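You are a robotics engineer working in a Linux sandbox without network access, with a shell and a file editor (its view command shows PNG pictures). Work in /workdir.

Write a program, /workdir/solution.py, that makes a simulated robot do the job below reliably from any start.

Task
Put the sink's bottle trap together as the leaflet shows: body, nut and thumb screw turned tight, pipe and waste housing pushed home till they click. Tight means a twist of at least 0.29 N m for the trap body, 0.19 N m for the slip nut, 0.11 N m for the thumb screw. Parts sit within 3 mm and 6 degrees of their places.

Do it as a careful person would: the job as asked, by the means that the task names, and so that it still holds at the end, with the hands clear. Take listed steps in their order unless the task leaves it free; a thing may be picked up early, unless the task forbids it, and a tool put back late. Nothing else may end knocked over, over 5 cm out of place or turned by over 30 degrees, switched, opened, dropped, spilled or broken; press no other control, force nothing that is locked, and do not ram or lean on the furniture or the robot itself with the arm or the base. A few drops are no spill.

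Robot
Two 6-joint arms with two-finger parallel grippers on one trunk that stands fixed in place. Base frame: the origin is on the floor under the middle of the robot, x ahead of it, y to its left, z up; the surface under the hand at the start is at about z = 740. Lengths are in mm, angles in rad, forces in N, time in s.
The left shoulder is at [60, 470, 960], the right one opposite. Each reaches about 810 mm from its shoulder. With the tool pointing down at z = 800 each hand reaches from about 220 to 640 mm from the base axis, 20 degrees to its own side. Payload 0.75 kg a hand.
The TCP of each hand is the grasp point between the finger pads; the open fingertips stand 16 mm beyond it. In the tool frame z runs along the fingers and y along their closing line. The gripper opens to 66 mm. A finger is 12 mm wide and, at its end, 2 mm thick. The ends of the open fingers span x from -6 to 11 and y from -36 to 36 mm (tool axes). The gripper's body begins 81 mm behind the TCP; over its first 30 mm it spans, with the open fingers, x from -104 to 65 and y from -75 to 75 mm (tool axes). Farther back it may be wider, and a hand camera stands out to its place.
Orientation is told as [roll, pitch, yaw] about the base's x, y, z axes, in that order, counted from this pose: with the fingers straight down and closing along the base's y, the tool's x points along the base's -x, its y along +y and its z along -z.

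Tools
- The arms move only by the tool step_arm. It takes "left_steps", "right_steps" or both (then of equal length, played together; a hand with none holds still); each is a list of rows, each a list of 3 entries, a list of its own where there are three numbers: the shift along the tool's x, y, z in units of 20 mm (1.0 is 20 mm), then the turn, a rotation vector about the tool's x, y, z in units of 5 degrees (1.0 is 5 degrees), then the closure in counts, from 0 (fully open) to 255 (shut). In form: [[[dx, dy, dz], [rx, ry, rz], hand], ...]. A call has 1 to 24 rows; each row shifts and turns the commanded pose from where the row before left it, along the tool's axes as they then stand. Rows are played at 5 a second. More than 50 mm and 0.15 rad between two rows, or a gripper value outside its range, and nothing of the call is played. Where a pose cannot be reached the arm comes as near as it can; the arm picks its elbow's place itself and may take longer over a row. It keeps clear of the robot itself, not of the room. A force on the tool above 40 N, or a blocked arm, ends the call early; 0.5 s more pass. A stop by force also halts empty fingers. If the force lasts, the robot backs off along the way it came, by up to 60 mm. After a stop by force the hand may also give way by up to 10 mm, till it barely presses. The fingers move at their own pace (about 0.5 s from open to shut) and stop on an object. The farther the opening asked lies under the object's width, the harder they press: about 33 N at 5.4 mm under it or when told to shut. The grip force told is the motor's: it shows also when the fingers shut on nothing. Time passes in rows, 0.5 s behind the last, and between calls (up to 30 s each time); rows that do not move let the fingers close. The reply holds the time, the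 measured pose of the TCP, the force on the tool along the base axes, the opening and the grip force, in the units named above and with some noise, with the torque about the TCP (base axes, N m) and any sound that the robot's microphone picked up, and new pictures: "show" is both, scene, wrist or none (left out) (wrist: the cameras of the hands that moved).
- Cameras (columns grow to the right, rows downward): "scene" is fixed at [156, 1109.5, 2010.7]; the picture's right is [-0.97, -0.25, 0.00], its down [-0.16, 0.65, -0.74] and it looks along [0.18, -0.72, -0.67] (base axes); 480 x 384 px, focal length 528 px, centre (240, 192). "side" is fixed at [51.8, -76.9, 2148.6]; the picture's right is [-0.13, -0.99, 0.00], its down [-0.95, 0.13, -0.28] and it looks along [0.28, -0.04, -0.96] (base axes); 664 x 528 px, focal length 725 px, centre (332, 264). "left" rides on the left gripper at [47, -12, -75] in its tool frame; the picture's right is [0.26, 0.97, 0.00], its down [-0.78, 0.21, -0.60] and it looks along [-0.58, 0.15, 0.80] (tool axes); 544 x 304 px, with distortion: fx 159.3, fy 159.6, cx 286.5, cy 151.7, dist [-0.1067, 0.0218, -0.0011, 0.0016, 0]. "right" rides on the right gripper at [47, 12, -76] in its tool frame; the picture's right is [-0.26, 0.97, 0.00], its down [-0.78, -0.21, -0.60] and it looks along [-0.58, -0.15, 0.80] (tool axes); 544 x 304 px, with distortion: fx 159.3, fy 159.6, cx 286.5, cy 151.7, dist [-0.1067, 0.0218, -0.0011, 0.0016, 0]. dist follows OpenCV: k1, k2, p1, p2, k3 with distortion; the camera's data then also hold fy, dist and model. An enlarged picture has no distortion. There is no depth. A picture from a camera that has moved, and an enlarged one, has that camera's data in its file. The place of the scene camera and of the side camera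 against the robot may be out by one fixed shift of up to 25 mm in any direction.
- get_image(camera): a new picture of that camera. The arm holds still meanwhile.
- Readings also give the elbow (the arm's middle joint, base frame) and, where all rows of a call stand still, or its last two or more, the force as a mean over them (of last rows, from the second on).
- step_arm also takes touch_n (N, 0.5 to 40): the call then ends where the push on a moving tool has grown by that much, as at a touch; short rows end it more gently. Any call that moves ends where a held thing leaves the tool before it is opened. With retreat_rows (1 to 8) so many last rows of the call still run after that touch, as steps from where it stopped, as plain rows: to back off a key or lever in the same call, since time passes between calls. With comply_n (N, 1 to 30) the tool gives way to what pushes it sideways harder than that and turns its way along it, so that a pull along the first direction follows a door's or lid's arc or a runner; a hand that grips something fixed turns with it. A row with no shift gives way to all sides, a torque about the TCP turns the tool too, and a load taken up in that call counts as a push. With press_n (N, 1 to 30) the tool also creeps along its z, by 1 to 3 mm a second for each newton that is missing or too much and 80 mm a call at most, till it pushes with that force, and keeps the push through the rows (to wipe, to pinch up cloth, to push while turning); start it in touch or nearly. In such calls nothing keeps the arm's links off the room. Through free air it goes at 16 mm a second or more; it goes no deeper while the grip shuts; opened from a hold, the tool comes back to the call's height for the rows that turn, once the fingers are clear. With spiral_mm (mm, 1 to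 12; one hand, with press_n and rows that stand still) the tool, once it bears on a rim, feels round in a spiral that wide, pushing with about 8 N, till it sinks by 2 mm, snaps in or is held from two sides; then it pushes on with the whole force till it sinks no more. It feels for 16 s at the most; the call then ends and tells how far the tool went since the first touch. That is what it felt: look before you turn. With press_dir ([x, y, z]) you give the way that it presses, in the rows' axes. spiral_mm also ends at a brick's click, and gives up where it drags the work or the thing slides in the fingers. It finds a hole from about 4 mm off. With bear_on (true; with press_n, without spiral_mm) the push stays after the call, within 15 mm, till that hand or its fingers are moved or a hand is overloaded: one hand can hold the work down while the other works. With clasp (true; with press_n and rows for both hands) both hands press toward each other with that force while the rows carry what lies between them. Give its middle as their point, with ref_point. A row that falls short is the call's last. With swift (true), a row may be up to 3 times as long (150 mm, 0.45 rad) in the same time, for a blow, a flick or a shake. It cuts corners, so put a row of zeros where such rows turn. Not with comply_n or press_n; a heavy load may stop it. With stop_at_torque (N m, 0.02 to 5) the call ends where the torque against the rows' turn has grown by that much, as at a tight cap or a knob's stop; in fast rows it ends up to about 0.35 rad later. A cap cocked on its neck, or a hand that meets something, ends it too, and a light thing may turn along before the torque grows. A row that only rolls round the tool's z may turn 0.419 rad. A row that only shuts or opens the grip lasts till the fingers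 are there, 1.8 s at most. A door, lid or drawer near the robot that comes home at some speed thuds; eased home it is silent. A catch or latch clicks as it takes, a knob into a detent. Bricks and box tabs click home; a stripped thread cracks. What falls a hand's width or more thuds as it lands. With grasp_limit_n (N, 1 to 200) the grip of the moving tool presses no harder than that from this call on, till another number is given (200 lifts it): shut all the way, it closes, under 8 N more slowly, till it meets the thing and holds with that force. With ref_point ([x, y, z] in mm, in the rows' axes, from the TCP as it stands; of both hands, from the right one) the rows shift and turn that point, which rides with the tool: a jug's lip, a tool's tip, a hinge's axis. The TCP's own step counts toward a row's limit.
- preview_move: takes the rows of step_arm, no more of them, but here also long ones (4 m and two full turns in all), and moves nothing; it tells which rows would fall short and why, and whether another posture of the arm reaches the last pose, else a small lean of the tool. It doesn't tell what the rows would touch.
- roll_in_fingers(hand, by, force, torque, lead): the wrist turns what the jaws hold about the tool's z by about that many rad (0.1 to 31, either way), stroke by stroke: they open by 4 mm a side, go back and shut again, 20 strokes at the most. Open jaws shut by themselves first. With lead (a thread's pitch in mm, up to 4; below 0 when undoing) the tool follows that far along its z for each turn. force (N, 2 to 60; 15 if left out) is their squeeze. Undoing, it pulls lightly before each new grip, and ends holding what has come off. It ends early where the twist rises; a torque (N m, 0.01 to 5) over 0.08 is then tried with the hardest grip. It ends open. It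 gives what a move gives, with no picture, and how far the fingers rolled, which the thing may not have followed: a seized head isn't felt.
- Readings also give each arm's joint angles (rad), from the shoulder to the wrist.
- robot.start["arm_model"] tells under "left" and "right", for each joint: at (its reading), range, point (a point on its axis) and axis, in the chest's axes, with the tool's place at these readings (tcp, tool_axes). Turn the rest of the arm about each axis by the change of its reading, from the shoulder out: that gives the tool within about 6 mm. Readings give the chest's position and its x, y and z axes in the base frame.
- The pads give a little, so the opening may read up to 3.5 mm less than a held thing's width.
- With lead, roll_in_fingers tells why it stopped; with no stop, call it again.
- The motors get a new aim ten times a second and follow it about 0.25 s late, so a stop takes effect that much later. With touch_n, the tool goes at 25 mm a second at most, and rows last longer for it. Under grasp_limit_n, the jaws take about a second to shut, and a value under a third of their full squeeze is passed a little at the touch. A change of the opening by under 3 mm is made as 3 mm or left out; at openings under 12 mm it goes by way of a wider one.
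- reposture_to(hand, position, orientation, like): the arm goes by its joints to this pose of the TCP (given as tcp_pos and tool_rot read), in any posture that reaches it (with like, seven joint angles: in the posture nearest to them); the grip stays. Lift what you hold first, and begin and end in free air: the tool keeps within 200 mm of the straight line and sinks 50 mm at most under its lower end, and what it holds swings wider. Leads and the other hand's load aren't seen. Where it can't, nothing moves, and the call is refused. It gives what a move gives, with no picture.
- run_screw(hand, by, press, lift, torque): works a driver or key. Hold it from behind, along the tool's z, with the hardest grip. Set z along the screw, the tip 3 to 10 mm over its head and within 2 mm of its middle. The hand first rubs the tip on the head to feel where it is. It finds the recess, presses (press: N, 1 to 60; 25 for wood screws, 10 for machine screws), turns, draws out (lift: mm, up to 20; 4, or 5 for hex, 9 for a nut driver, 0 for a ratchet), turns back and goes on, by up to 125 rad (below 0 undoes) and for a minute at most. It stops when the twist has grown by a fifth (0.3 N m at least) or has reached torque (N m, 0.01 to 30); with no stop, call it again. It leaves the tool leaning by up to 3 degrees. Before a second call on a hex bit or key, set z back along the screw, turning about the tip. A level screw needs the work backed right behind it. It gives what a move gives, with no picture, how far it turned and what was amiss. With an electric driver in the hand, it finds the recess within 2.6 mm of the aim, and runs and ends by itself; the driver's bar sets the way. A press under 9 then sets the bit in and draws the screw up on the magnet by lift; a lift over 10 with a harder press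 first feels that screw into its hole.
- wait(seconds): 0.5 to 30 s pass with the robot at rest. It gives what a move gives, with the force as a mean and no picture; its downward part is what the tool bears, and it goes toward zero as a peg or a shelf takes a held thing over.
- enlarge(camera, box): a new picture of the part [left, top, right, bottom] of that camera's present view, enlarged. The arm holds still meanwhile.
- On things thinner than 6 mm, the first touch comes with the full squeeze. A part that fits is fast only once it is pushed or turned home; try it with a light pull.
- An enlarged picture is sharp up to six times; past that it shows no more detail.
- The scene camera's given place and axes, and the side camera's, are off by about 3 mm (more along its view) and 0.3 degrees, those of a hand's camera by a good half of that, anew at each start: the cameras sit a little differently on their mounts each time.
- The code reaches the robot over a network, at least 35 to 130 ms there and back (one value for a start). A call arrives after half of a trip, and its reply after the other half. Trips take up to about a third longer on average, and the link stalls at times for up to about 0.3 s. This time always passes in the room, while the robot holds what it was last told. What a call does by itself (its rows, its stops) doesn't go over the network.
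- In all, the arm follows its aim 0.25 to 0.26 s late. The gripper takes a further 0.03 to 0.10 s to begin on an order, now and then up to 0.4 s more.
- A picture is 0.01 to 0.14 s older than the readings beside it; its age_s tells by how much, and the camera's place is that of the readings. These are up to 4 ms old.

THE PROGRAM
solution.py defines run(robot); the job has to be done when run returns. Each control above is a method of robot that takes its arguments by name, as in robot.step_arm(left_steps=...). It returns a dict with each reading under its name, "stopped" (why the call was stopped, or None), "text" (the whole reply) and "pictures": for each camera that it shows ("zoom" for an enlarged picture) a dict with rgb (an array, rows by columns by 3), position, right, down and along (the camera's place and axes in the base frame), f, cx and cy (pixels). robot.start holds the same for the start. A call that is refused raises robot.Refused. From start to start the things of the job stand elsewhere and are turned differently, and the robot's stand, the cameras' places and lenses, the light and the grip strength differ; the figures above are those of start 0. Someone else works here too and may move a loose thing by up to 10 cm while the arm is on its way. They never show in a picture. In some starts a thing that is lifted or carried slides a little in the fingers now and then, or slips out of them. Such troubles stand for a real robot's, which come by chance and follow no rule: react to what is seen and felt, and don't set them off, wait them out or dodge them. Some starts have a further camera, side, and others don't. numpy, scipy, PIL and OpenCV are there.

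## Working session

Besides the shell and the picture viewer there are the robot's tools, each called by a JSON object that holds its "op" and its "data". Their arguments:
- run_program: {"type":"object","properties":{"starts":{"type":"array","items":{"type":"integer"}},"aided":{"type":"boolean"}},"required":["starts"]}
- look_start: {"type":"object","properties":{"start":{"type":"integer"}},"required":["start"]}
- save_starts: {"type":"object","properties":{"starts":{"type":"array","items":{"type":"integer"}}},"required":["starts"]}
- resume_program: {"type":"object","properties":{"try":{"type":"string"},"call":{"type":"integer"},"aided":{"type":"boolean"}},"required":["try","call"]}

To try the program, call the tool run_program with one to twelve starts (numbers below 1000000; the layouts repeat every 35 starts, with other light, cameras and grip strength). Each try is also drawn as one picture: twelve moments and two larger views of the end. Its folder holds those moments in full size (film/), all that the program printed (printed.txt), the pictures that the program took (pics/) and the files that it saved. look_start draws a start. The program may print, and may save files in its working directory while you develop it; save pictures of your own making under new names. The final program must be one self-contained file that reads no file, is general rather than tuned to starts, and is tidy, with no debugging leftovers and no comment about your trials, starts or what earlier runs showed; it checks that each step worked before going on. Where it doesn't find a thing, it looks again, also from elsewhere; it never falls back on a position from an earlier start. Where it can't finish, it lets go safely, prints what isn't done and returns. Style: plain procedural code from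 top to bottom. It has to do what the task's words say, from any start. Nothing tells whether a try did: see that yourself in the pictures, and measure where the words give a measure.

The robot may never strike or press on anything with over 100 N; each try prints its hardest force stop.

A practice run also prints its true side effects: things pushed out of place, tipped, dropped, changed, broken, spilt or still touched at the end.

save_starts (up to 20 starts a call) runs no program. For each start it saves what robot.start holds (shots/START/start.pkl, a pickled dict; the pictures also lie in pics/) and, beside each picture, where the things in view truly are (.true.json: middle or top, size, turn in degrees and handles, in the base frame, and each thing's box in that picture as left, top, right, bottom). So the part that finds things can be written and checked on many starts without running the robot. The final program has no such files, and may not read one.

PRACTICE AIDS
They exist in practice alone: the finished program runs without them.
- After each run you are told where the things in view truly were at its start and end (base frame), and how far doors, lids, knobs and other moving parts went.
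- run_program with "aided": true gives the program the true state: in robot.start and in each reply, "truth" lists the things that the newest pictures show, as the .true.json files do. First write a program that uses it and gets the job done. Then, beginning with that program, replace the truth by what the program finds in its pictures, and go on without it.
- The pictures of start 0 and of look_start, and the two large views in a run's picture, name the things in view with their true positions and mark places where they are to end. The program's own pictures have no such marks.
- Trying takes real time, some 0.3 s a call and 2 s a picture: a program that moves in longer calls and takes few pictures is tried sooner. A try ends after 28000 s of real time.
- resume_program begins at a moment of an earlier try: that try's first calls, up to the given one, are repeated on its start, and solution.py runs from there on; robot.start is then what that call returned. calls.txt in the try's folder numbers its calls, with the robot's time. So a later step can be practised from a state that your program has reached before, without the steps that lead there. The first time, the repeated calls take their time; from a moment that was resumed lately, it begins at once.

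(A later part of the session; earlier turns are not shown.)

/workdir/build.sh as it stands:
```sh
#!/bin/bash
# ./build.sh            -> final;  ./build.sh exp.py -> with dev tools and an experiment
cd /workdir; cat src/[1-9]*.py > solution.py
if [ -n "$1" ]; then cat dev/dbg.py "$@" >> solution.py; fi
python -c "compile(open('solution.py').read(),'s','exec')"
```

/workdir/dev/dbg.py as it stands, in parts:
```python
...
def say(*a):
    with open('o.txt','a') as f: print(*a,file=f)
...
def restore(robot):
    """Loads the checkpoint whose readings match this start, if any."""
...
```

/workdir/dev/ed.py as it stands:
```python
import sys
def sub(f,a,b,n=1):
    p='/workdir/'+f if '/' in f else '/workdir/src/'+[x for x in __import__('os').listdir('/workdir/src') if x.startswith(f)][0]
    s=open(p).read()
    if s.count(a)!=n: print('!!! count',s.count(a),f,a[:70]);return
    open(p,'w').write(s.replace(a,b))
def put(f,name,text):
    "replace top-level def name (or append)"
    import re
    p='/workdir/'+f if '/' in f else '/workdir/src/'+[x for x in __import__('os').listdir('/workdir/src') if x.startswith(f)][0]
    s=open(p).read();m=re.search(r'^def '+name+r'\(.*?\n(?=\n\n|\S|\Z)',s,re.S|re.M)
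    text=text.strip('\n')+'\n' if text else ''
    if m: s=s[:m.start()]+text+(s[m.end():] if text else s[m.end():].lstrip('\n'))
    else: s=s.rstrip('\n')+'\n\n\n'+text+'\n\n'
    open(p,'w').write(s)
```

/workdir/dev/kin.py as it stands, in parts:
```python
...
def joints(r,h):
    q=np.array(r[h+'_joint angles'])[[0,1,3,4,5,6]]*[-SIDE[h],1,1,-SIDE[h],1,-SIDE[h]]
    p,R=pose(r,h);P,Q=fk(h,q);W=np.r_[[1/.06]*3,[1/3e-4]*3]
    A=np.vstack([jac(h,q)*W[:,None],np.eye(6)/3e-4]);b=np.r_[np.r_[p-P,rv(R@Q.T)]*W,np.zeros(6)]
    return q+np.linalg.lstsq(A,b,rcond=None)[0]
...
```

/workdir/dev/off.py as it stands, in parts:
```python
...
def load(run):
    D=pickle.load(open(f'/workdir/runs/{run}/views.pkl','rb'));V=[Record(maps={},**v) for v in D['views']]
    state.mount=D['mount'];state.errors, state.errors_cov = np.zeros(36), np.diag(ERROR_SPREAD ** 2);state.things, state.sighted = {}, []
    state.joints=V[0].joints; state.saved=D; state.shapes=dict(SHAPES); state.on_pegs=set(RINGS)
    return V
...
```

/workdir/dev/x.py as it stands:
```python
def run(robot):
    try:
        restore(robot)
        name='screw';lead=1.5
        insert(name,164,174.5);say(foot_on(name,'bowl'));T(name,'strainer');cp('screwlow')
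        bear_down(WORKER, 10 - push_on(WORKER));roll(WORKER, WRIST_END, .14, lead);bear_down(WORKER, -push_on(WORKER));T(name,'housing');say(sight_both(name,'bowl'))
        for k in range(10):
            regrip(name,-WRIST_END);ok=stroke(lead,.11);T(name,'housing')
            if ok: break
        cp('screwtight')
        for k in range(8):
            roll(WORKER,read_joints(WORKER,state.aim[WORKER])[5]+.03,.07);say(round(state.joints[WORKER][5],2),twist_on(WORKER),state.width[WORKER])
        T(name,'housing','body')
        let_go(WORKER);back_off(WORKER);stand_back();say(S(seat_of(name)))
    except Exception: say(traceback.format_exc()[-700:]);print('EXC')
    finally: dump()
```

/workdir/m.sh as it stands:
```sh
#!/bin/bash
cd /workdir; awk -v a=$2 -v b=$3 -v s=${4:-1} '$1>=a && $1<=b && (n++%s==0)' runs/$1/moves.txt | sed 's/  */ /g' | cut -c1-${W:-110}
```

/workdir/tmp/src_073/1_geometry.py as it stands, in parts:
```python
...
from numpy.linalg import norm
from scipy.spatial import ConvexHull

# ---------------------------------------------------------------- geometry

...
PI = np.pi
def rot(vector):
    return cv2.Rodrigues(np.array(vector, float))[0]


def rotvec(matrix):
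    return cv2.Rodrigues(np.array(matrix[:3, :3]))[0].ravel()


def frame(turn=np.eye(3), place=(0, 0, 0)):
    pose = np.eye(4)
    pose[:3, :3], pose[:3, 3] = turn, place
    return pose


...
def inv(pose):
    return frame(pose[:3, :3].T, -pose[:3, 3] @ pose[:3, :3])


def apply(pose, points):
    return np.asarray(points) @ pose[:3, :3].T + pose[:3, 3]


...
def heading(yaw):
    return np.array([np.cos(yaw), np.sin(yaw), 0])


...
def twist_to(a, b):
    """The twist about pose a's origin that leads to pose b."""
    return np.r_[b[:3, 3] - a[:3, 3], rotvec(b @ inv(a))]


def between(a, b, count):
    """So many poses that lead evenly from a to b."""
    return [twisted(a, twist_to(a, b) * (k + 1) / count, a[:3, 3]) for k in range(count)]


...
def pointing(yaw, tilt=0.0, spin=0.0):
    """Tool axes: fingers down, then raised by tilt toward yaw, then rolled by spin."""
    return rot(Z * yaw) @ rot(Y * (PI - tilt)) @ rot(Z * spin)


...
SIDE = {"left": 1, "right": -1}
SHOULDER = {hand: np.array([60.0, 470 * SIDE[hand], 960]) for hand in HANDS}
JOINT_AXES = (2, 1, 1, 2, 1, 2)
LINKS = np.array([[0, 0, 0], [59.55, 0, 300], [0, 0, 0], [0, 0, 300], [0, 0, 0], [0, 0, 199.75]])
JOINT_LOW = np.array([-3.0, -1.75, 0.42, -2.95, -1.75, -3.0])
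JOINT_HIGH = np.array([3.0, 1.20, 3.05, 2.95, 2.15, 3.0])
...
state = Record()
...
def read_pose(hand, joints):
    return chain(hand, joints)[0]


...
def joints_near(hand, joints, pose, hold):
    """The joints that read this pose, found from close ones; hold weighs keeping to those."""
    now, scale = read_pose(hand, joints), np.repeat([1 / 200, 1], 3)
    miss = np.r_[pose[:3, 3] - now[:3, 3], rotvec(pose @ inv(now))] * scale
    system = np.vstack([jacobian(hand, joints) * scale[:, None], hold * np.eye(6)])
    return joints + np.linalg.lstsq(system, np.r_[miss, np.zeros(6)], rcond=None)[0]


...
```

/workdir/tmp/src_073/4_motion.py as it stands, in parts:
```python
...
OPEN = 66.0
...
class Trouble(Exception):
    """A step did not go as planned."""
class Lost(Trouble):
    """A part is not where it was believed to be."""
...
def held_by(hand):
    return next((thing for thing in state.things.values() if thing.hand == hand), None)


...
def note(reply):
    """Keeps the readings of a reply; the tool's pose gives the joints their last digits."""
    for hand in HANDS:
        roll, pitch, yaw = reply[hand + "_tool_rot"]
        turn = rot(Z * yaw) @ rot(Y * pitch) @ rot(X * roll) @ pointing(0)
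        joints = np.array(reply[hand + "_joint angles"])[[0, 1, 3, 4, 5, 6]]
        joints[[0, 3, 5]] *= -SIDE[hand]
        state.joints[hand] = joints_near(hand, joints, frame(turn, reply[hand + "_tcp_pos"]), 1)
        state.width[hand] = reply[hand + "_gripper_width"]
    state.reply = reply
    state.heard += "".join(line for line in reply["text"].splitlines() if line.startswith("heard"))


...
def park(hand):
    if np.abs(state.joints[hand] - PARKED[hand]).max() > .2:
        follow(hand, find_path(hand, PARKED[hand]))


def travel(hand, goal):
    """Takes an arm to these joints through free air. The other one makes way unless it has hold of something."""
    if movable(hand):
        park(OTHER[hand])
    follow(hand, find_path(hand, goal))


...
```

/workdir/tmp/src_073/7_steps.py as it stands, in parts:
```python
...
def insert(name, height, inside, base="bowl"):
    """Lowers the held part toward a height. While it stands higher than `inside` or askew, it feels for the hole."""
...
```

```bash
cd /workdir && f(){ ./m.sh $1 $2 $3 | sed 's/Mz.*lag/lag/'; echo; }; f 073_start3 1166 1174; f 073_start3 1277 1283; f 073_start17 1808 1816; f 073_start1 1630 1639; f 073_start3 2260 2268
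```

```text
1166 r 5 r470.9 t519.2 z916.2 F 3 0 1.9 lag 11 -4 -8 -2 3 -19 ['stops so far: 1, 
1167 r 1 r471.0 t519.0 z910.6 F 1 -0 3.4 lag 11 -9 -7 -2 3 -20 ['stops so far: 1,
1168 r 1 r470.5 t519.0 z902.9 F -1 0 2.5 lag 10 -11 -5 -1 4 -21 ['stops so far: 1
1169 r 1 r471.1 t518.8 z895.8 F 2 -0 3.5 lag 10 -12 -6 -1 4 -22 ['stops so far: 1
1170 r 1 r471.3 t519.0 z887.4 F 1 0 3.2 lag 9 -10 -8 -1 6 -19 ['stops so far: 1, 
1171 r 1 r471.4 t519.0 z880.5 F -1 0 2.2 lag 9 -8 -11 0 8 -20 ['stops so far: 1, 
1172 r 1 r471.5 t518.7 z880.3 F 5 0 12.2 lag 8 -15 -14 -1 14 -19 ['stops so far: 
1174 r 1 r473.0 t517.8 z880.3 F 6 -0 4.6 lag 9 -1 -3 0 5 -16 ['stops so far: 1, t

1277 r 5 r470.1 t517.1 z910.6 F 2 -1 2.4 lag 3 -9 -4 -3 2 -13 ['stops so far: 1, t
1278 r 1 r469.5 t518.7 z904.6 F 1 -2 2.5 lag 3 -13 -5 -3 3 -18 ['stops so far: 1,
1279 r 1 r469.3 t518.9 z895.3 F 1 -1 3.3 lag 4 -11 -3 -2 1 -19 ['stops so far: 1,
1280 r 1 r469.8 t519.0 z887.2 F 2 -0 2.6 lag 4 -9 -7 -2 2 -20 ['stops so far: 1, 
1281 r 1 r470.0 t518.6 z886.0 F 2 0 10.1 lag 4 -15 -12 -3 10 -19 ['stops so far: 
1283 r 1 r469.6 t518.7 z883.4 F 3 0 2.0 lag 5 -2 0 5 4 -19 ['stops so far: 1, th

1808 r 5 r485.6 t501.9 z920.4 F 2 0 2.2 lag 2 -11 0 2 -4 -25 
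1809 r 1 r485.6 t502.0 z914.1 F 1 1 2.2 lag 5 -14 -2 3 -2 -23 
1810 r 1 r486.1 t499.7 z905.0 F 1 1 1.8 lag 4 -10 -5 2 -3 -20 
1811 r 1 r486.3 t499.7 z898.4 F 1 1 2.4 lag 4 -10 -10 3 1 -20 
1812 r 1 r487.0 t499.7 z889.7 F 1 1 2.9 lag 4 -5 -16 3 2 -21 
1813 r 1 r485.3 t499.5 z883.4 F 1 0 5.1 lag 3 -8 -14 3 5 -21 
1814 r 1 r485.5 t499.4 z881.1 F 1 1 8.5 lag 3 -14 -15 3 6 -21 
1816 r 1 r485.8 t499.4 z880.7 F 2 1 5.7 lag 3 -6 -8 4 3 -22 

1630 r 5 r458.2 t387.0 z1014.2 F 2 -0 3.0 lag 5 -8 -7 -1 5 -6 
1631 r 1 r456.1 t387.0 z1001.9 F 5 0 2.2 lag 6 -1 -4 -1 2 -4 
1632 r 1 r455.1 t386.9 z993.4 F 6 0 1.7 lag 6 0 -3 -1 2 -2 
1633 r 1 r454.4 t387.0 z985.9 F 6 1 2.4 lag 7 -2 -2 -1 2 -1 
1634 r 1 r454.3 t386.8 z979.1 F 4 1 1.5 lag 7 -6 1 -1 -2 -2 
1635 r 1 r453.9 t386.9 z973.1 F 2 2 1.8 lag 7 -11 1 -1 0 -2 
1636 r 1 r454.9 t386.5 z968.3 F 2 1 4.7 lag 7 -10 -4 -2 2 -2 
1637 r 1 r455.1 t386.5 z968.1 F 5 -0 11.7 lag 7 -16 -8 -2 4 -1 
1639 r 1 r456.1 t386.2 z968.3 F 3 0 0.8 lag 6 -4 3 -8 -2 -2 

2260 r 5 r480.7 t520.5 z1009.1 F 0 -0 1.9 lag 2 -17 8 -6 -9 1 ['stops so far: 1, t
2261 r 1 r481.3 t520.7 z1001.9 F 0 1 3.0 lag 2 -14 1 -5 -5 0 ['stops so far: 1, 
2262 r 1 r480.5 t520.6 z993.8 F 1 -0 1.2 lag 3 -14 1 -6 -3 -2 ['stops so far: 1, 
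2263 r 1 r480.7 t520.4 z986.5 F 2 0 2.8 lag 3 -15 1 -6 -4 -2 ['stops so far: 1, t
2264 r 1 r480.9 t520.4 z978.5 F 0 1 1.3 lag 3 -15 0 -6 -4 -3 ['stops so far: 1, t
2265 r 1 r481.1 t520.4 z970.2 F 1 -0 2.6 lag 3 -13 -2 -5 -4 -3 ['stops so far: 1,
2266 r 1 r480.7 t520.1 z969.1 F 4 -0 11.8 lag 2 -19 -5 -5 -1 -5 ['stops so far: 1
2268 r 1 r480.9 t520.0 z969.0 F 3 1 3.2 lag 2 -6 7 1 -4 -3 ['stops so far: 1, the
```

```bash
cd /workdir && cat > tmp/off2.py <<'E'
import glob,pickle,sys
for f in sorted(glob.glob('/workdir/src/[1-4]*.py')): exec(compile(open(f).read(),f,'exec'))
np.set_printoptions(linewidth=200, suppress=True, precision=2)
R=[]
for d in glob.glob('runs/'+sys.argv[1]+'*/log.pkl'):
    L=pickle.load(open(d,'rb'))
    for z,a,b in zip(L,L[1:],L[2:]):
        h=b['hand']
        if a['hand']!=h or z['hand']!=h or b['n']!=1 or a['n']!=1 or b['stopped'] or norm(b['rows'][0][1])>1e-4 or norm(a['rows'][0][1])>1e-4: continue
        c=b['aim'][:3,3]-a['aim'][:3,3];P=read_pose(h,b['q']);m=P[:3,3]-read_pose(h,a['q'])[:3,3];m0=read_pose(h,a['q'])[:3,3]-read_pose(h,z['q'])[:3,3]
        if c[2]>-1 or m0[2]>-1 or b['F'][2]>4.5 or P[2,2]>-.95: continue
        u=heading(b['q'][0]);t=heading(b['q'][0]+PI/2);w=apply(P,-LINKS[5])-SHOULDER[h]
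        R.append([w[2]/norm(w[:2]),-c[2],c@u,m@u,c@t,m@t,-m[2]])
R=np.array(R)
for lo,hi in((-1,.07),(.07,.15),(.15,.3),(.3,1)):
    for s0,s1 in((1,2.5),(2.5,5),(5,9)):
        B=R[(R[:,0]>lo)&(R[:,0]<hi)&(R[:,1]>s0)&(R[:,1]<s1)]
        if len(B)>8:
            A=np.c_[B[:,2],np.ones(len(B))];k=np.linalg.lstsq(A,B[:,3],rcond=None)[0]
            print(f'rate {lo}-{hi} step {s0}-{s1} n {len(B)} cmd {B[:,2].mean():.2f}±{B[:,2].std():.2f} gain,bias',k,f'sd {(B[:,3]-A@k).std():.2f} raw {(B[:,3]-B[:,2]).mean():.2f} tan sd {B[:,5].std():.2f} z {(B[:,6]-B[:,1]).mean():.2f}±{(B[:,6]-B[:,1]).std():.2f}')
E
python tmp/off2.py 073
```

```text
rate -1-0.07 step 1-2.5 n 184 cmd -0.02±0.19 gain,bias [ 0.95 -0.09] sd 0.47 raw -0.09 tan sd 0.23 z 0.05±0.71
rate -1-0.07 step 2.5-5 n 86 cmd -0.14±0.46 gain,bias [ 1.14 -0.09] sd 0.42 raw -0.11 tan sd 0.29 z 0.19±0.69
rate -1-0.07 step 5-9 n 48 cmd -0.23±0.24 gain,bias [1.03 0.22] sd 0.38 raw 0.22 tan sd 0.36 z 0.17±0.65
rate 0.07-0.15 step 1-2.5 n 173 cmd -0.07±0.19 gain,bias [ 0.97 -0.03] sd 0.37 raw -0.02 tan sd 0.21 z 0.07±0.61
rate 0.07-0.15 step 2.5-5 n 113 cmd -0.21±0.52 gain,bias [1.07 0.05] sd 0.40 raw 0.04 tan sd 0.32 z 0.09±0.61
rate 0.07-0.15 step 5-9 n 75 cmd -0.32±0.30 gain,bias [1.45 0.21] sd 0.47 raw 0.07 tan sd 0.24 z 0.03±0.47
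rate 0.15-0.3 step 1-2.5 n 116 cmd -0.11±0.16 gain,bias [1.13 0.05] sd 0.44 raw 0.04 tan sd 0.22 z -0.09±0.66
rate 0.15-0.3 step 2.5-5 n 74 cmd -0.23±0.24 gain,bias [1.6  0.18] sd 0.44 raw 0.04 tan sd 0.21 z -0.06±0.80
rate 0.15-0.3 step 5-9 n 101 cmd -0.39±0.35 gain,bias [1.12 0.17] sd 0.52 raw 0.12 tan sd 0.32 z -0.12±0.69
rate 0.3-1 step 1-2.5 n 65 cmd -0.14±0.26 gain,bias [1.25 0.1 ] sd 0.37 raw 0.06 tan sd 0.34 z -0.19±0.69
rate 0.3-1 step 2.5-5 n 38 cmd -0.30±0.43 gain,bias [0.89 0.05] sd 0.49 raw 0.08 tan sd 0.25 z -0.09±0.83
rate 0.3-1 step 5-9 n 99 cmd -0.44±0.40 gain,bias [1.24 0.22] sd 0.55 raw 0.11 tan sd 0.41 z -0.59±1.18
```

```bash
cd /workdir; W=330 ./m.sh 073_start17 686 689; W=330 ./m.sh 073_start17 774 775; grep -h -A1 '!! \(688\|775\)' runs/073_start17/o.txt | cut -c1-500
```

```text
686 r 1 r452.7 t497.5 z889.9 F 4 -0 -4.7 Mz 0.04 w 44.8 31.5 q6 2.85 lag -4 41 1 -3 -13 -3 
687 r 4 r452.1 t497.7 z926.1 F 1 -0 -6.2 Mz -0.05 w 44.8 31.7 q6 2.85 lag -4 40 8 -3 -12 -1 
688 l 24 r624.8 t-169.9 z1090.5 F -8 -1 -0.2 Mz -0.02 w 65.9 0.0 q6 0.19 lag 334 -648 237 -1793 1283 1089 ["left hand out of reach, approached as far as the arm can: row 16 (row 16: the arm can't take that pose from this posture; short by 21.0 mm and 0.087 rad)"]
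774 r 4 r456.6 t498.3 z919.8 F 1 -0 -5.2 Mz -0.05 w 44.3 29.1 q6 2.85 lag -4 43 17 -9 -26 8 
775 l 24 r519.3 t-399.2 z936.8 F 1 -0 2.0 Mz 0.05 w 65.9 0.0 q6 -0.26 lag 378 -319 -103 251 802 -257 ["left hand out of reach, approached as far as the arm can: row 17 (row 17: the arm can't take that pose from this posture; short by 35.0 mm and 0.087 rad)"]
   !! 688 left hand out of reach: row 16 (row 16: the arm can't take that pose from this posture; short by 21.0 mm and 0.087 rad)
#688 TROUBLE the left arm was stopped: None screw_on>steady>travel>follow
--
   !! 775 left hand out of reach: row 17 (row 17: the arm can't take that pose from this posture; short by 35.0 mm and 0.087 rad)
#775 TROUBLE the left arm was stopped: None screw_on>steady>travel>follow
```

```bash
cd /workdir && cat > tmp/off3.py <<'E'
import glob,pickle,sys
for f in sorted(glob.glob('/workdir/src/[1-4]*.py')): exec(compile(open(f).read(),f,'exec'))
np.set_printoptions(linewidth=200, suppress=True, precision=2)
L=[l for l in pickle.load(open('runs/'+sys.argv[1]+'/log.pkl','rb')) if l['hand']=='left']
for a,b in zip(L,L[1:]):
    if b['call'] in map(int,sys.argv[2:]):
        P=a['aim'];q=a['q'];print('start',q,'end',b['q'])
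        for i,r in enumerate(b['rows']):
            P=P@frame(rot(np.radians(np.array(r[1])*5)),np.array(r[0])*20)
            for k in range(6): q=joints_near('left',q,P,.001)
            if i%2: print(i+1,q)
E
python tmp/off3.py 073_start17 688 775
```

```text
start [ 0.13 -0.45  1.81 -0.02  1.78  0.03] end [-0.31  0.3   1.56 -0.21  0.02  0.19]
2 [ 0.13 -0.45  1.81  0.    1.77 -0.  ]
4 [ 0.08 -0.35  1.77 -0.    1.54  0.  ]
6 [ 0.01 -0.25  1.74 -0.    1.3   0.  ]
8 [-0.05 -0.14  1.7  -0.    1.06  0.  ]
10 [-0.12 -0.03  1.66  0.    0.8  -0.  ]
12 [-0.19  0.09  1.62 -0.    0.52  0.  ]
14 [-0.26  0.22  1.57 -0.    0.22  0.  ]
16 [-0.35  0.36  1.52 -0.   -0.1   0.  ]
18 [-0.43  0.49  1.47 -0.   -0.42  0.  ]
20 [-0.51  0.63  1.42 -0.   -0.74  0.  ]
22 [-0.59  0.77  1.38 -0.   -1.05  0.  ]
24 [-0.65  0.86  1.34  0.08 -1.27 -0.05]
start [ 0.09 -0.46  1.81 -0.01  1.76  0.  ] end [-0.73  0.22  2.01  0.28  0.02 -0.26]
2 [ 0.08 -0.45  1.82 -0.    1.73  0.  ]
4 [-0.03 -0.36  1.85 -0.    1.5   0.  ]
6 [-0.14 -0.26  1.88 -0.    1.26  0.  ]
8 [-0.26 -0.17  1.9  -0.    1.02  0.  ]
10 [-0.37 -0.07  1.93 -0.    0.77  0.  ]
12 [-0.49  0.02  1.96  0.    0.52 -0.  ]
14 [-0.61  0.12  1.99  0.    0.27 -0.  ]
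16 [-0.73  0.22  2.02  0.    0.02 -0.  ]
18 [-0.85  0.32  2.05  0.   -0.24 -0.  ]
20 [-0.97  0.43  2.08  0.   -0.5  -0.  ]
22 [-1.09  0.52  2.11  0.   -0.75 -0.  ]
24 [-1.11  0.54  2.11  0.03 -0.79 -0.01]
```

```bash
cd /workdir && cat > tmp/e1.py <<'E'
import sys;sys.path.insert(0,'dev')
from ed import *
sub('1_','from scipy.spatial import ConvexHull\n','from scipy.spatial import ConvexHull\nfrom scipy.spatial.transform import Rotation\n')
sub('1_','JOINT_AXES = (2, 1, 1, 2, 1, 2)\n','JOINT_AXES = (2, 1, 1, 2, 1, 2)\nJOINT_SIGNS = {"left": np.array([-1, 1, 1, -1, 1, -1]), "right": np.ones(6)}\n')
sub('4_','''[[0, 1, 3, 4, 5, 6]]
        joints[[0, 3, 5]] *= -SIDE[hand]
''','''[[0, 1, 3, 4, 5, 6]] * JOINT_SIGNS[hand]
''')
put('4_','play','''
def order(hand, aim, control, **arguments):
    """Calls a control of the robot that is to leave the arm with this aim. Tells whether it got there."""
    try:
        note(control(**arguments))
    except state.robot.Refused as refusal:
        raise Trouble(f"a move was refused: {refusal}")
    went = not state.reply["stopped"] and "out of reach" not in state.reply["text"]
    state.aim[hand] = aim if went else read_pose(hand, state.joints[hand])
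    if "left the tool" in state.reply["text"] and held_by(hand):
        raise Lost(held_by(hand).name)
    return went


def play(hand, aims, **options):
    """Sends the arm's aim through these poses (as the motors read them). Tells whether it got through."""
    poses, rows, closure = [state.aim[hand]], [], int(round(255 * (1 - state.opening[hand] / OPEN)))
    for aim in aims:
        twist = twist_to(poses[-1], aim)
        only_rolls = norm(twist[3:] @ aim[:3, :2]) < 1e-9
        poses += between(poses[-1], aim, int(max(norm(twist[:3]) / 49, norm(twist[3:]) / (.41 if only_rolls else .147))) + 1)
    for before, after in zip(poses, poses[1:]):
        step = inv(before) @ after
        rows.append([np.round(step[:3, 3] / 20, 6).tolist(), np.round(np.degrees(rotvec(step)) / 5, 6).tolist(), closure])
    return all(order(hand, poses[:first + 25][-1], state.robot.step_arm, **{hand + "_steps": rows[first:first + 24]}, **options)
               for first in range(0, len(rows), 24))
'''.replace('def order(hand, aim, control, **arguments)','def order(hand, aim, control, /, **arguments)'))
put('4_','follow','''
def flip_wrist(hand, joints):
    """Takes the wrist through its straight pose to these joints; rows of poses tend to get stuck there."""
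    pose = read_pose(hand, joints)
    return order(hand, pose, state.robot.reposture_to, hand=hand, position=pose[:3, 3].tolist(),
                 orientation=Rotation.from_matrix(pose[:3, :3] @ pointing(0).T).as_euler("xyz").tolist(),
                 like=np.insert(joints * JOINT_SIGNS[hand], 2, 0).tolist())


def follow(hand, path):
    path = [state.joints[hand], *(joints for joints in path if abs(joints[4]) > .24), path[-1]]
    for index, (_, leg) in enumerate(itertools.groupby(path, lambda joints: joints[4] > 0)):
        leg = list(leg)
        if index and not flip_wrist(hand, leg[0]) or not play(hand, [read_pose(hand, joints) for joints in leg]):
            raise Trouble(f"the {hand} arm was stopped on its way")
''')
E
python tmp/e1.py; cat x.sh; ./x.sh <<'E'
def run(robot):
    restore(robot);h='left'
    try:
        park('left');park('right')
        for k in range(2):
            travel(h,np.array([-.5,.3,1.9,.1,-.8,0]));say(state.joints[h],state.reply['left_force'],state.reply['time'])
            park(h);say(state.joints[h],state.reply['left_force'],state.reply['time'])
    except Exception: say(traceback.format_exc())
E
```

```text
#!/bin/bash
# x.sh: body of an experiment on stdin
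cd /workdir; { echo "def run(robot):"; echo "    try:"; echo "        restore(robot)"; sed 's/^/        /'; echo "    except Exception: say(traceback.format_exc()[-700:]);print('EXC')"; echo "    finally: dump()"; } > dev/x.py; ./build.sh dev/x.py
```

{"op": "run_program", "data": {"starts": [17]}}

```text
start 17: the program ran to its end; ended at 0 s after 0 calls; force stops 0; side effects: none; picture: runs/074_start17/film.png
truly, at the start (base frame, mm): trap bowl middle [390.0, -91.0, 773.0], turned 112.0 degrees; bowl seal middle [331.0, 13.0, 763.0], turned -91.0 degrees; pipe washer middle [332.0, 103.0, 765.0], turned -91.0 degrees; waste gasket middle [328.0, -247.0, 764.0], turned -91.0 degrees; waste strainer middle [297.0, -376.0, 758.0], turned 38.0 degrees; trap body middle [480.0, 104.0, 777.0], turned 69.0 degrees; slip nut middle [446.0, 242.0, 761.0], turned -94.0 degrees; inlet pipe middle [474.0, -206.0, 770.0], turned -156.0 degrees; waste housing middle [445.0, -397.0, 771.0], turned 91.0 degrees; thumb screw middle [352.0, -474.0, 764.0], turned 177.0 degrees; trap board middle [389.0, -118.0, 754.0], turned -91.0 degrees; trap leaflet middle [762.0, 41.0, 873.0], turned -102.0 degrees
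truly, at the end (base frame, mm): trap bowl middle [390.0, -91.0, 773.0], turned 112.0 degrees; bowl seal middle [331.0, 13.0, 763.0], turned -91.0 degrees; pipe washer middle [332.0, 103.0, 765.0], turned -91.0 degrees; waste gasket middle [328.0, -247.0, 764.0], turned -91.0 degrees; waste strainer middle [297.0, -376.0, 758.0], turned 38.0 degrees; trap body middle [480.0, 104.0, 777.0], turned 69.0 degrees; slip nut middle [446.0, 242.0, 761.0], turned -94.0 degrees; inlet pipe middle [474.0, -206.0, 770.0], turned -156.0 degrees; waste housing middle [445.0, -397.0, 771.0], turned 91.0 degrees; thumb screw middle [352.0, -474.0, 764.0], turned 177.0 degrees; trap board middle [389.0, -118.0, 754.0], turned -91.0 degrees; trap leaflet middle [762.0, 41.0, 873.0], turned -102.0 degrees
```

```bash
cd /workdir && ./x.sh <<'E'
h='left';park('left');park('right')
for k in range(2):
    travel(h,np.array([-.5,.3,1.9,.1,-.8,0]));say(state.joints[h],state.reply['left_force'],state.reply['time'])
    park(h);say(state.joints[h],state.reply['left_force'],state.reply['time'])
E
```

```text
(no output)
```

{"op": "run_program", "data": {"starts": [17], "aided": true}}

```text
start 17: the program ran to its end; ended at 32 s after 14 calls; force stops 0; side effects: none; picture: runs/075_start17/film.png
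truly, at the start (base frame, mm): trap bowl middle [390.0, -91.0, 773.0], turned 112.0 degrees; bowl seal middle [331.0, 13.0, 763.0], turned -91.0 degrees; pipe washer middle [332.0, 103.0, 765.0], turned -91.0 degrees; waste gasket middle [328.0, -247.0, 764.0], turned -91.0 degrees; waste strainer middle [297.0, -376.0, 758.0], turned 38.0 degrees; trap body middle [480.0, 104.0, 777.0], turned 69.0 degrees; slip nut middle [446.0, 242.0, 761.0], turned -94.0 degrees; inlet pipe middle [474.0, -206.0, 770.0], turned -156.0 degrees; waste housing middle [445.0, -397.0, 771.0], turned 91.0 degrees; thumb screw middle [352.0, -474.0, 764.0], turned 177.0 degrees; trap board middle [389.0, -118.0, 754.0], turned -91.0 degrees; trap leaflet middle [762.0, 41.0, 873.0], turned -102.0 degrees
truly, at the end (base frame, mm): trap bowl middle [390.0, -91.0, 773.0], turned 112.0 degrees; bowl seal middle [331.0, 13.0, 763.0], turned -91.0 degrees; pipe washer middle [332.0, 103.0, 765.0], turned -91.0 degrees; waste gasket middle [328.0, -247.0, 764.0], turned -91.0 degrees; waste strainer middle [297.0, -376.0, 758.0], turned 38.0 degrees; trap body middle [480.0, 104.0, 777.0], turned 69.0 degrees; slip nut middle [446.0, 242.0, 761.0], turned -94.0 degrees; inlet pipe middle [474.0, -206.0, 770.0], turned -156.0 degrees; waste housing middle [445.0, -397.0, 771.0], turned 91.0 degrees; thumb screw middle [352.0, -474.0, 764.0], turned 177.0 degrees
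```

```bash
cd /workdir && cat runs/075_start17/o.txt | cut -c1-300; W=200 ./m.sh 075_start17 0 100
```

```text
[-0.5   0.31  1.9   0.09 -0.8   0.  ] [0.2, 0.3, 2.3] 13.0
[ 0.09 -0.44  1.82 -0.    1.79 -0.01] [0.3, -1.2, -3.4] 19.2
[-0.5   0.31  1.91  0.1  -0.8  -0.  ] [0.0, -0.1, 2.9] 25.4
[ 0.09 -0.44  1.81 -0.    1.79 -0.  ] [1.1, -1.4, -3.4] 31.7
1 l 18 r216.9 t57.9 z1119.2 F 5 -2 3.7 Mz 0.1 w 65.9 0.0 q6 0.02 lag 1075 -948 662 -23 266 968 
2 r 10 r219.5 t-51.5 z1119.9 F 5 1 3.0 Mz -0.12 w 65.9 0.0 q6 -0.00 lag -690 -390 97 12 274 -587 
3 l 11 r501.0 t-118.0 z1074.0 F 1 -0 3.7 Mz 0.02 w 65.9 0.1 q6 0.05 lag -306 405 68 -61 -1438 47 
4 repo l 0 r572.5 t-212.8 z1072.6 F 1 -1 3.8 Mz 0.02 w 65.9 0.0 q6 -0.01 lag -164 207 29 10 -686 -7 hand=left position=[589.8067822353341, 251.19238281125422, 1079.8838269236703] orientation=[1.387778
5 l 6 r585.3 t-284.9 z1078.1 F 0 0 2.3 Mz 0.0 w 65.9 0.1 q6 0.00 lag -104 138 20 93 -444 2 
6 l 5 r573.1 t-215.2 z1050.2 F 2 0 -3.2 Mz -0.04 w 65.9 0.1 q6 -0.02 lag 111 -93 8 -81 436 -18 
7 repo l 0 r505.9 t-131.4 z1049.3 F 2 -1 -3.2 Mz 0.05 w 65.9 0.1 q6 0.00 lag 155 -176 -11 -5 688 5 hand=left position=[552.60623297754, 352.71694405017513, 1070.0264370010802] orientation=[-4.16333634
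8 l 12 r214.8 t47.2 z1114.6 F 0 -1 -3.4 Mz 0.0 w 65.9 0.1 q6 -0.01 lag 320 -416 -40 0 1452 -10 
9 l 11 r502.9 t-135.9 z1061.3 F 1 1 3.1 Mz -0.02 w 65.9 0.1 q6 -0.01 lag -349 425 80 14 -1457 -14 
10 repo l 0 r573.3 t-218.5 z1071.0 F 1 -2 2.8 Mz 0.01 w 65.9 0.0 q6 -0.01 lag -151 202 23 12 -670 -9 hand=left position=[588.1102407556228, 246.14431529656594, 1078.25346013073] orientation=[-1.942890
11 l 6 r584.7 t-286.8 z1078.4 F 0 -0 2.9 Mz 0.04 w 65.9 0.0 q6 -0.00 lag -95 132 20 103 -435 -2 
12 l 5 r572.8 t-219.3 z1049.1 F 1 -1 -5.1 Mz -0.01 w 65.9 0.0 q6 -0.01 lag 103 -91 12 -90 428 -7 
13 repo l 0 r506.1 t-132.3 z1049.6 F 1 -1 -4.1 Mz 0.06 w 65.9 0.0 q6 -0.01 lag 154 -177 -14 5 699 -5 hand=left position=[552.948673020973, 351.5674908079572, 1070.1347528154197] orientation=[-2.775557
14 l 12 r216.4 t51.8 z1115.8 F 1 -1 -3.4 Mz 0.09 w 65.9 0.0 q6 -0.00 lag 330 -417 -45 0 1453 -2 
```

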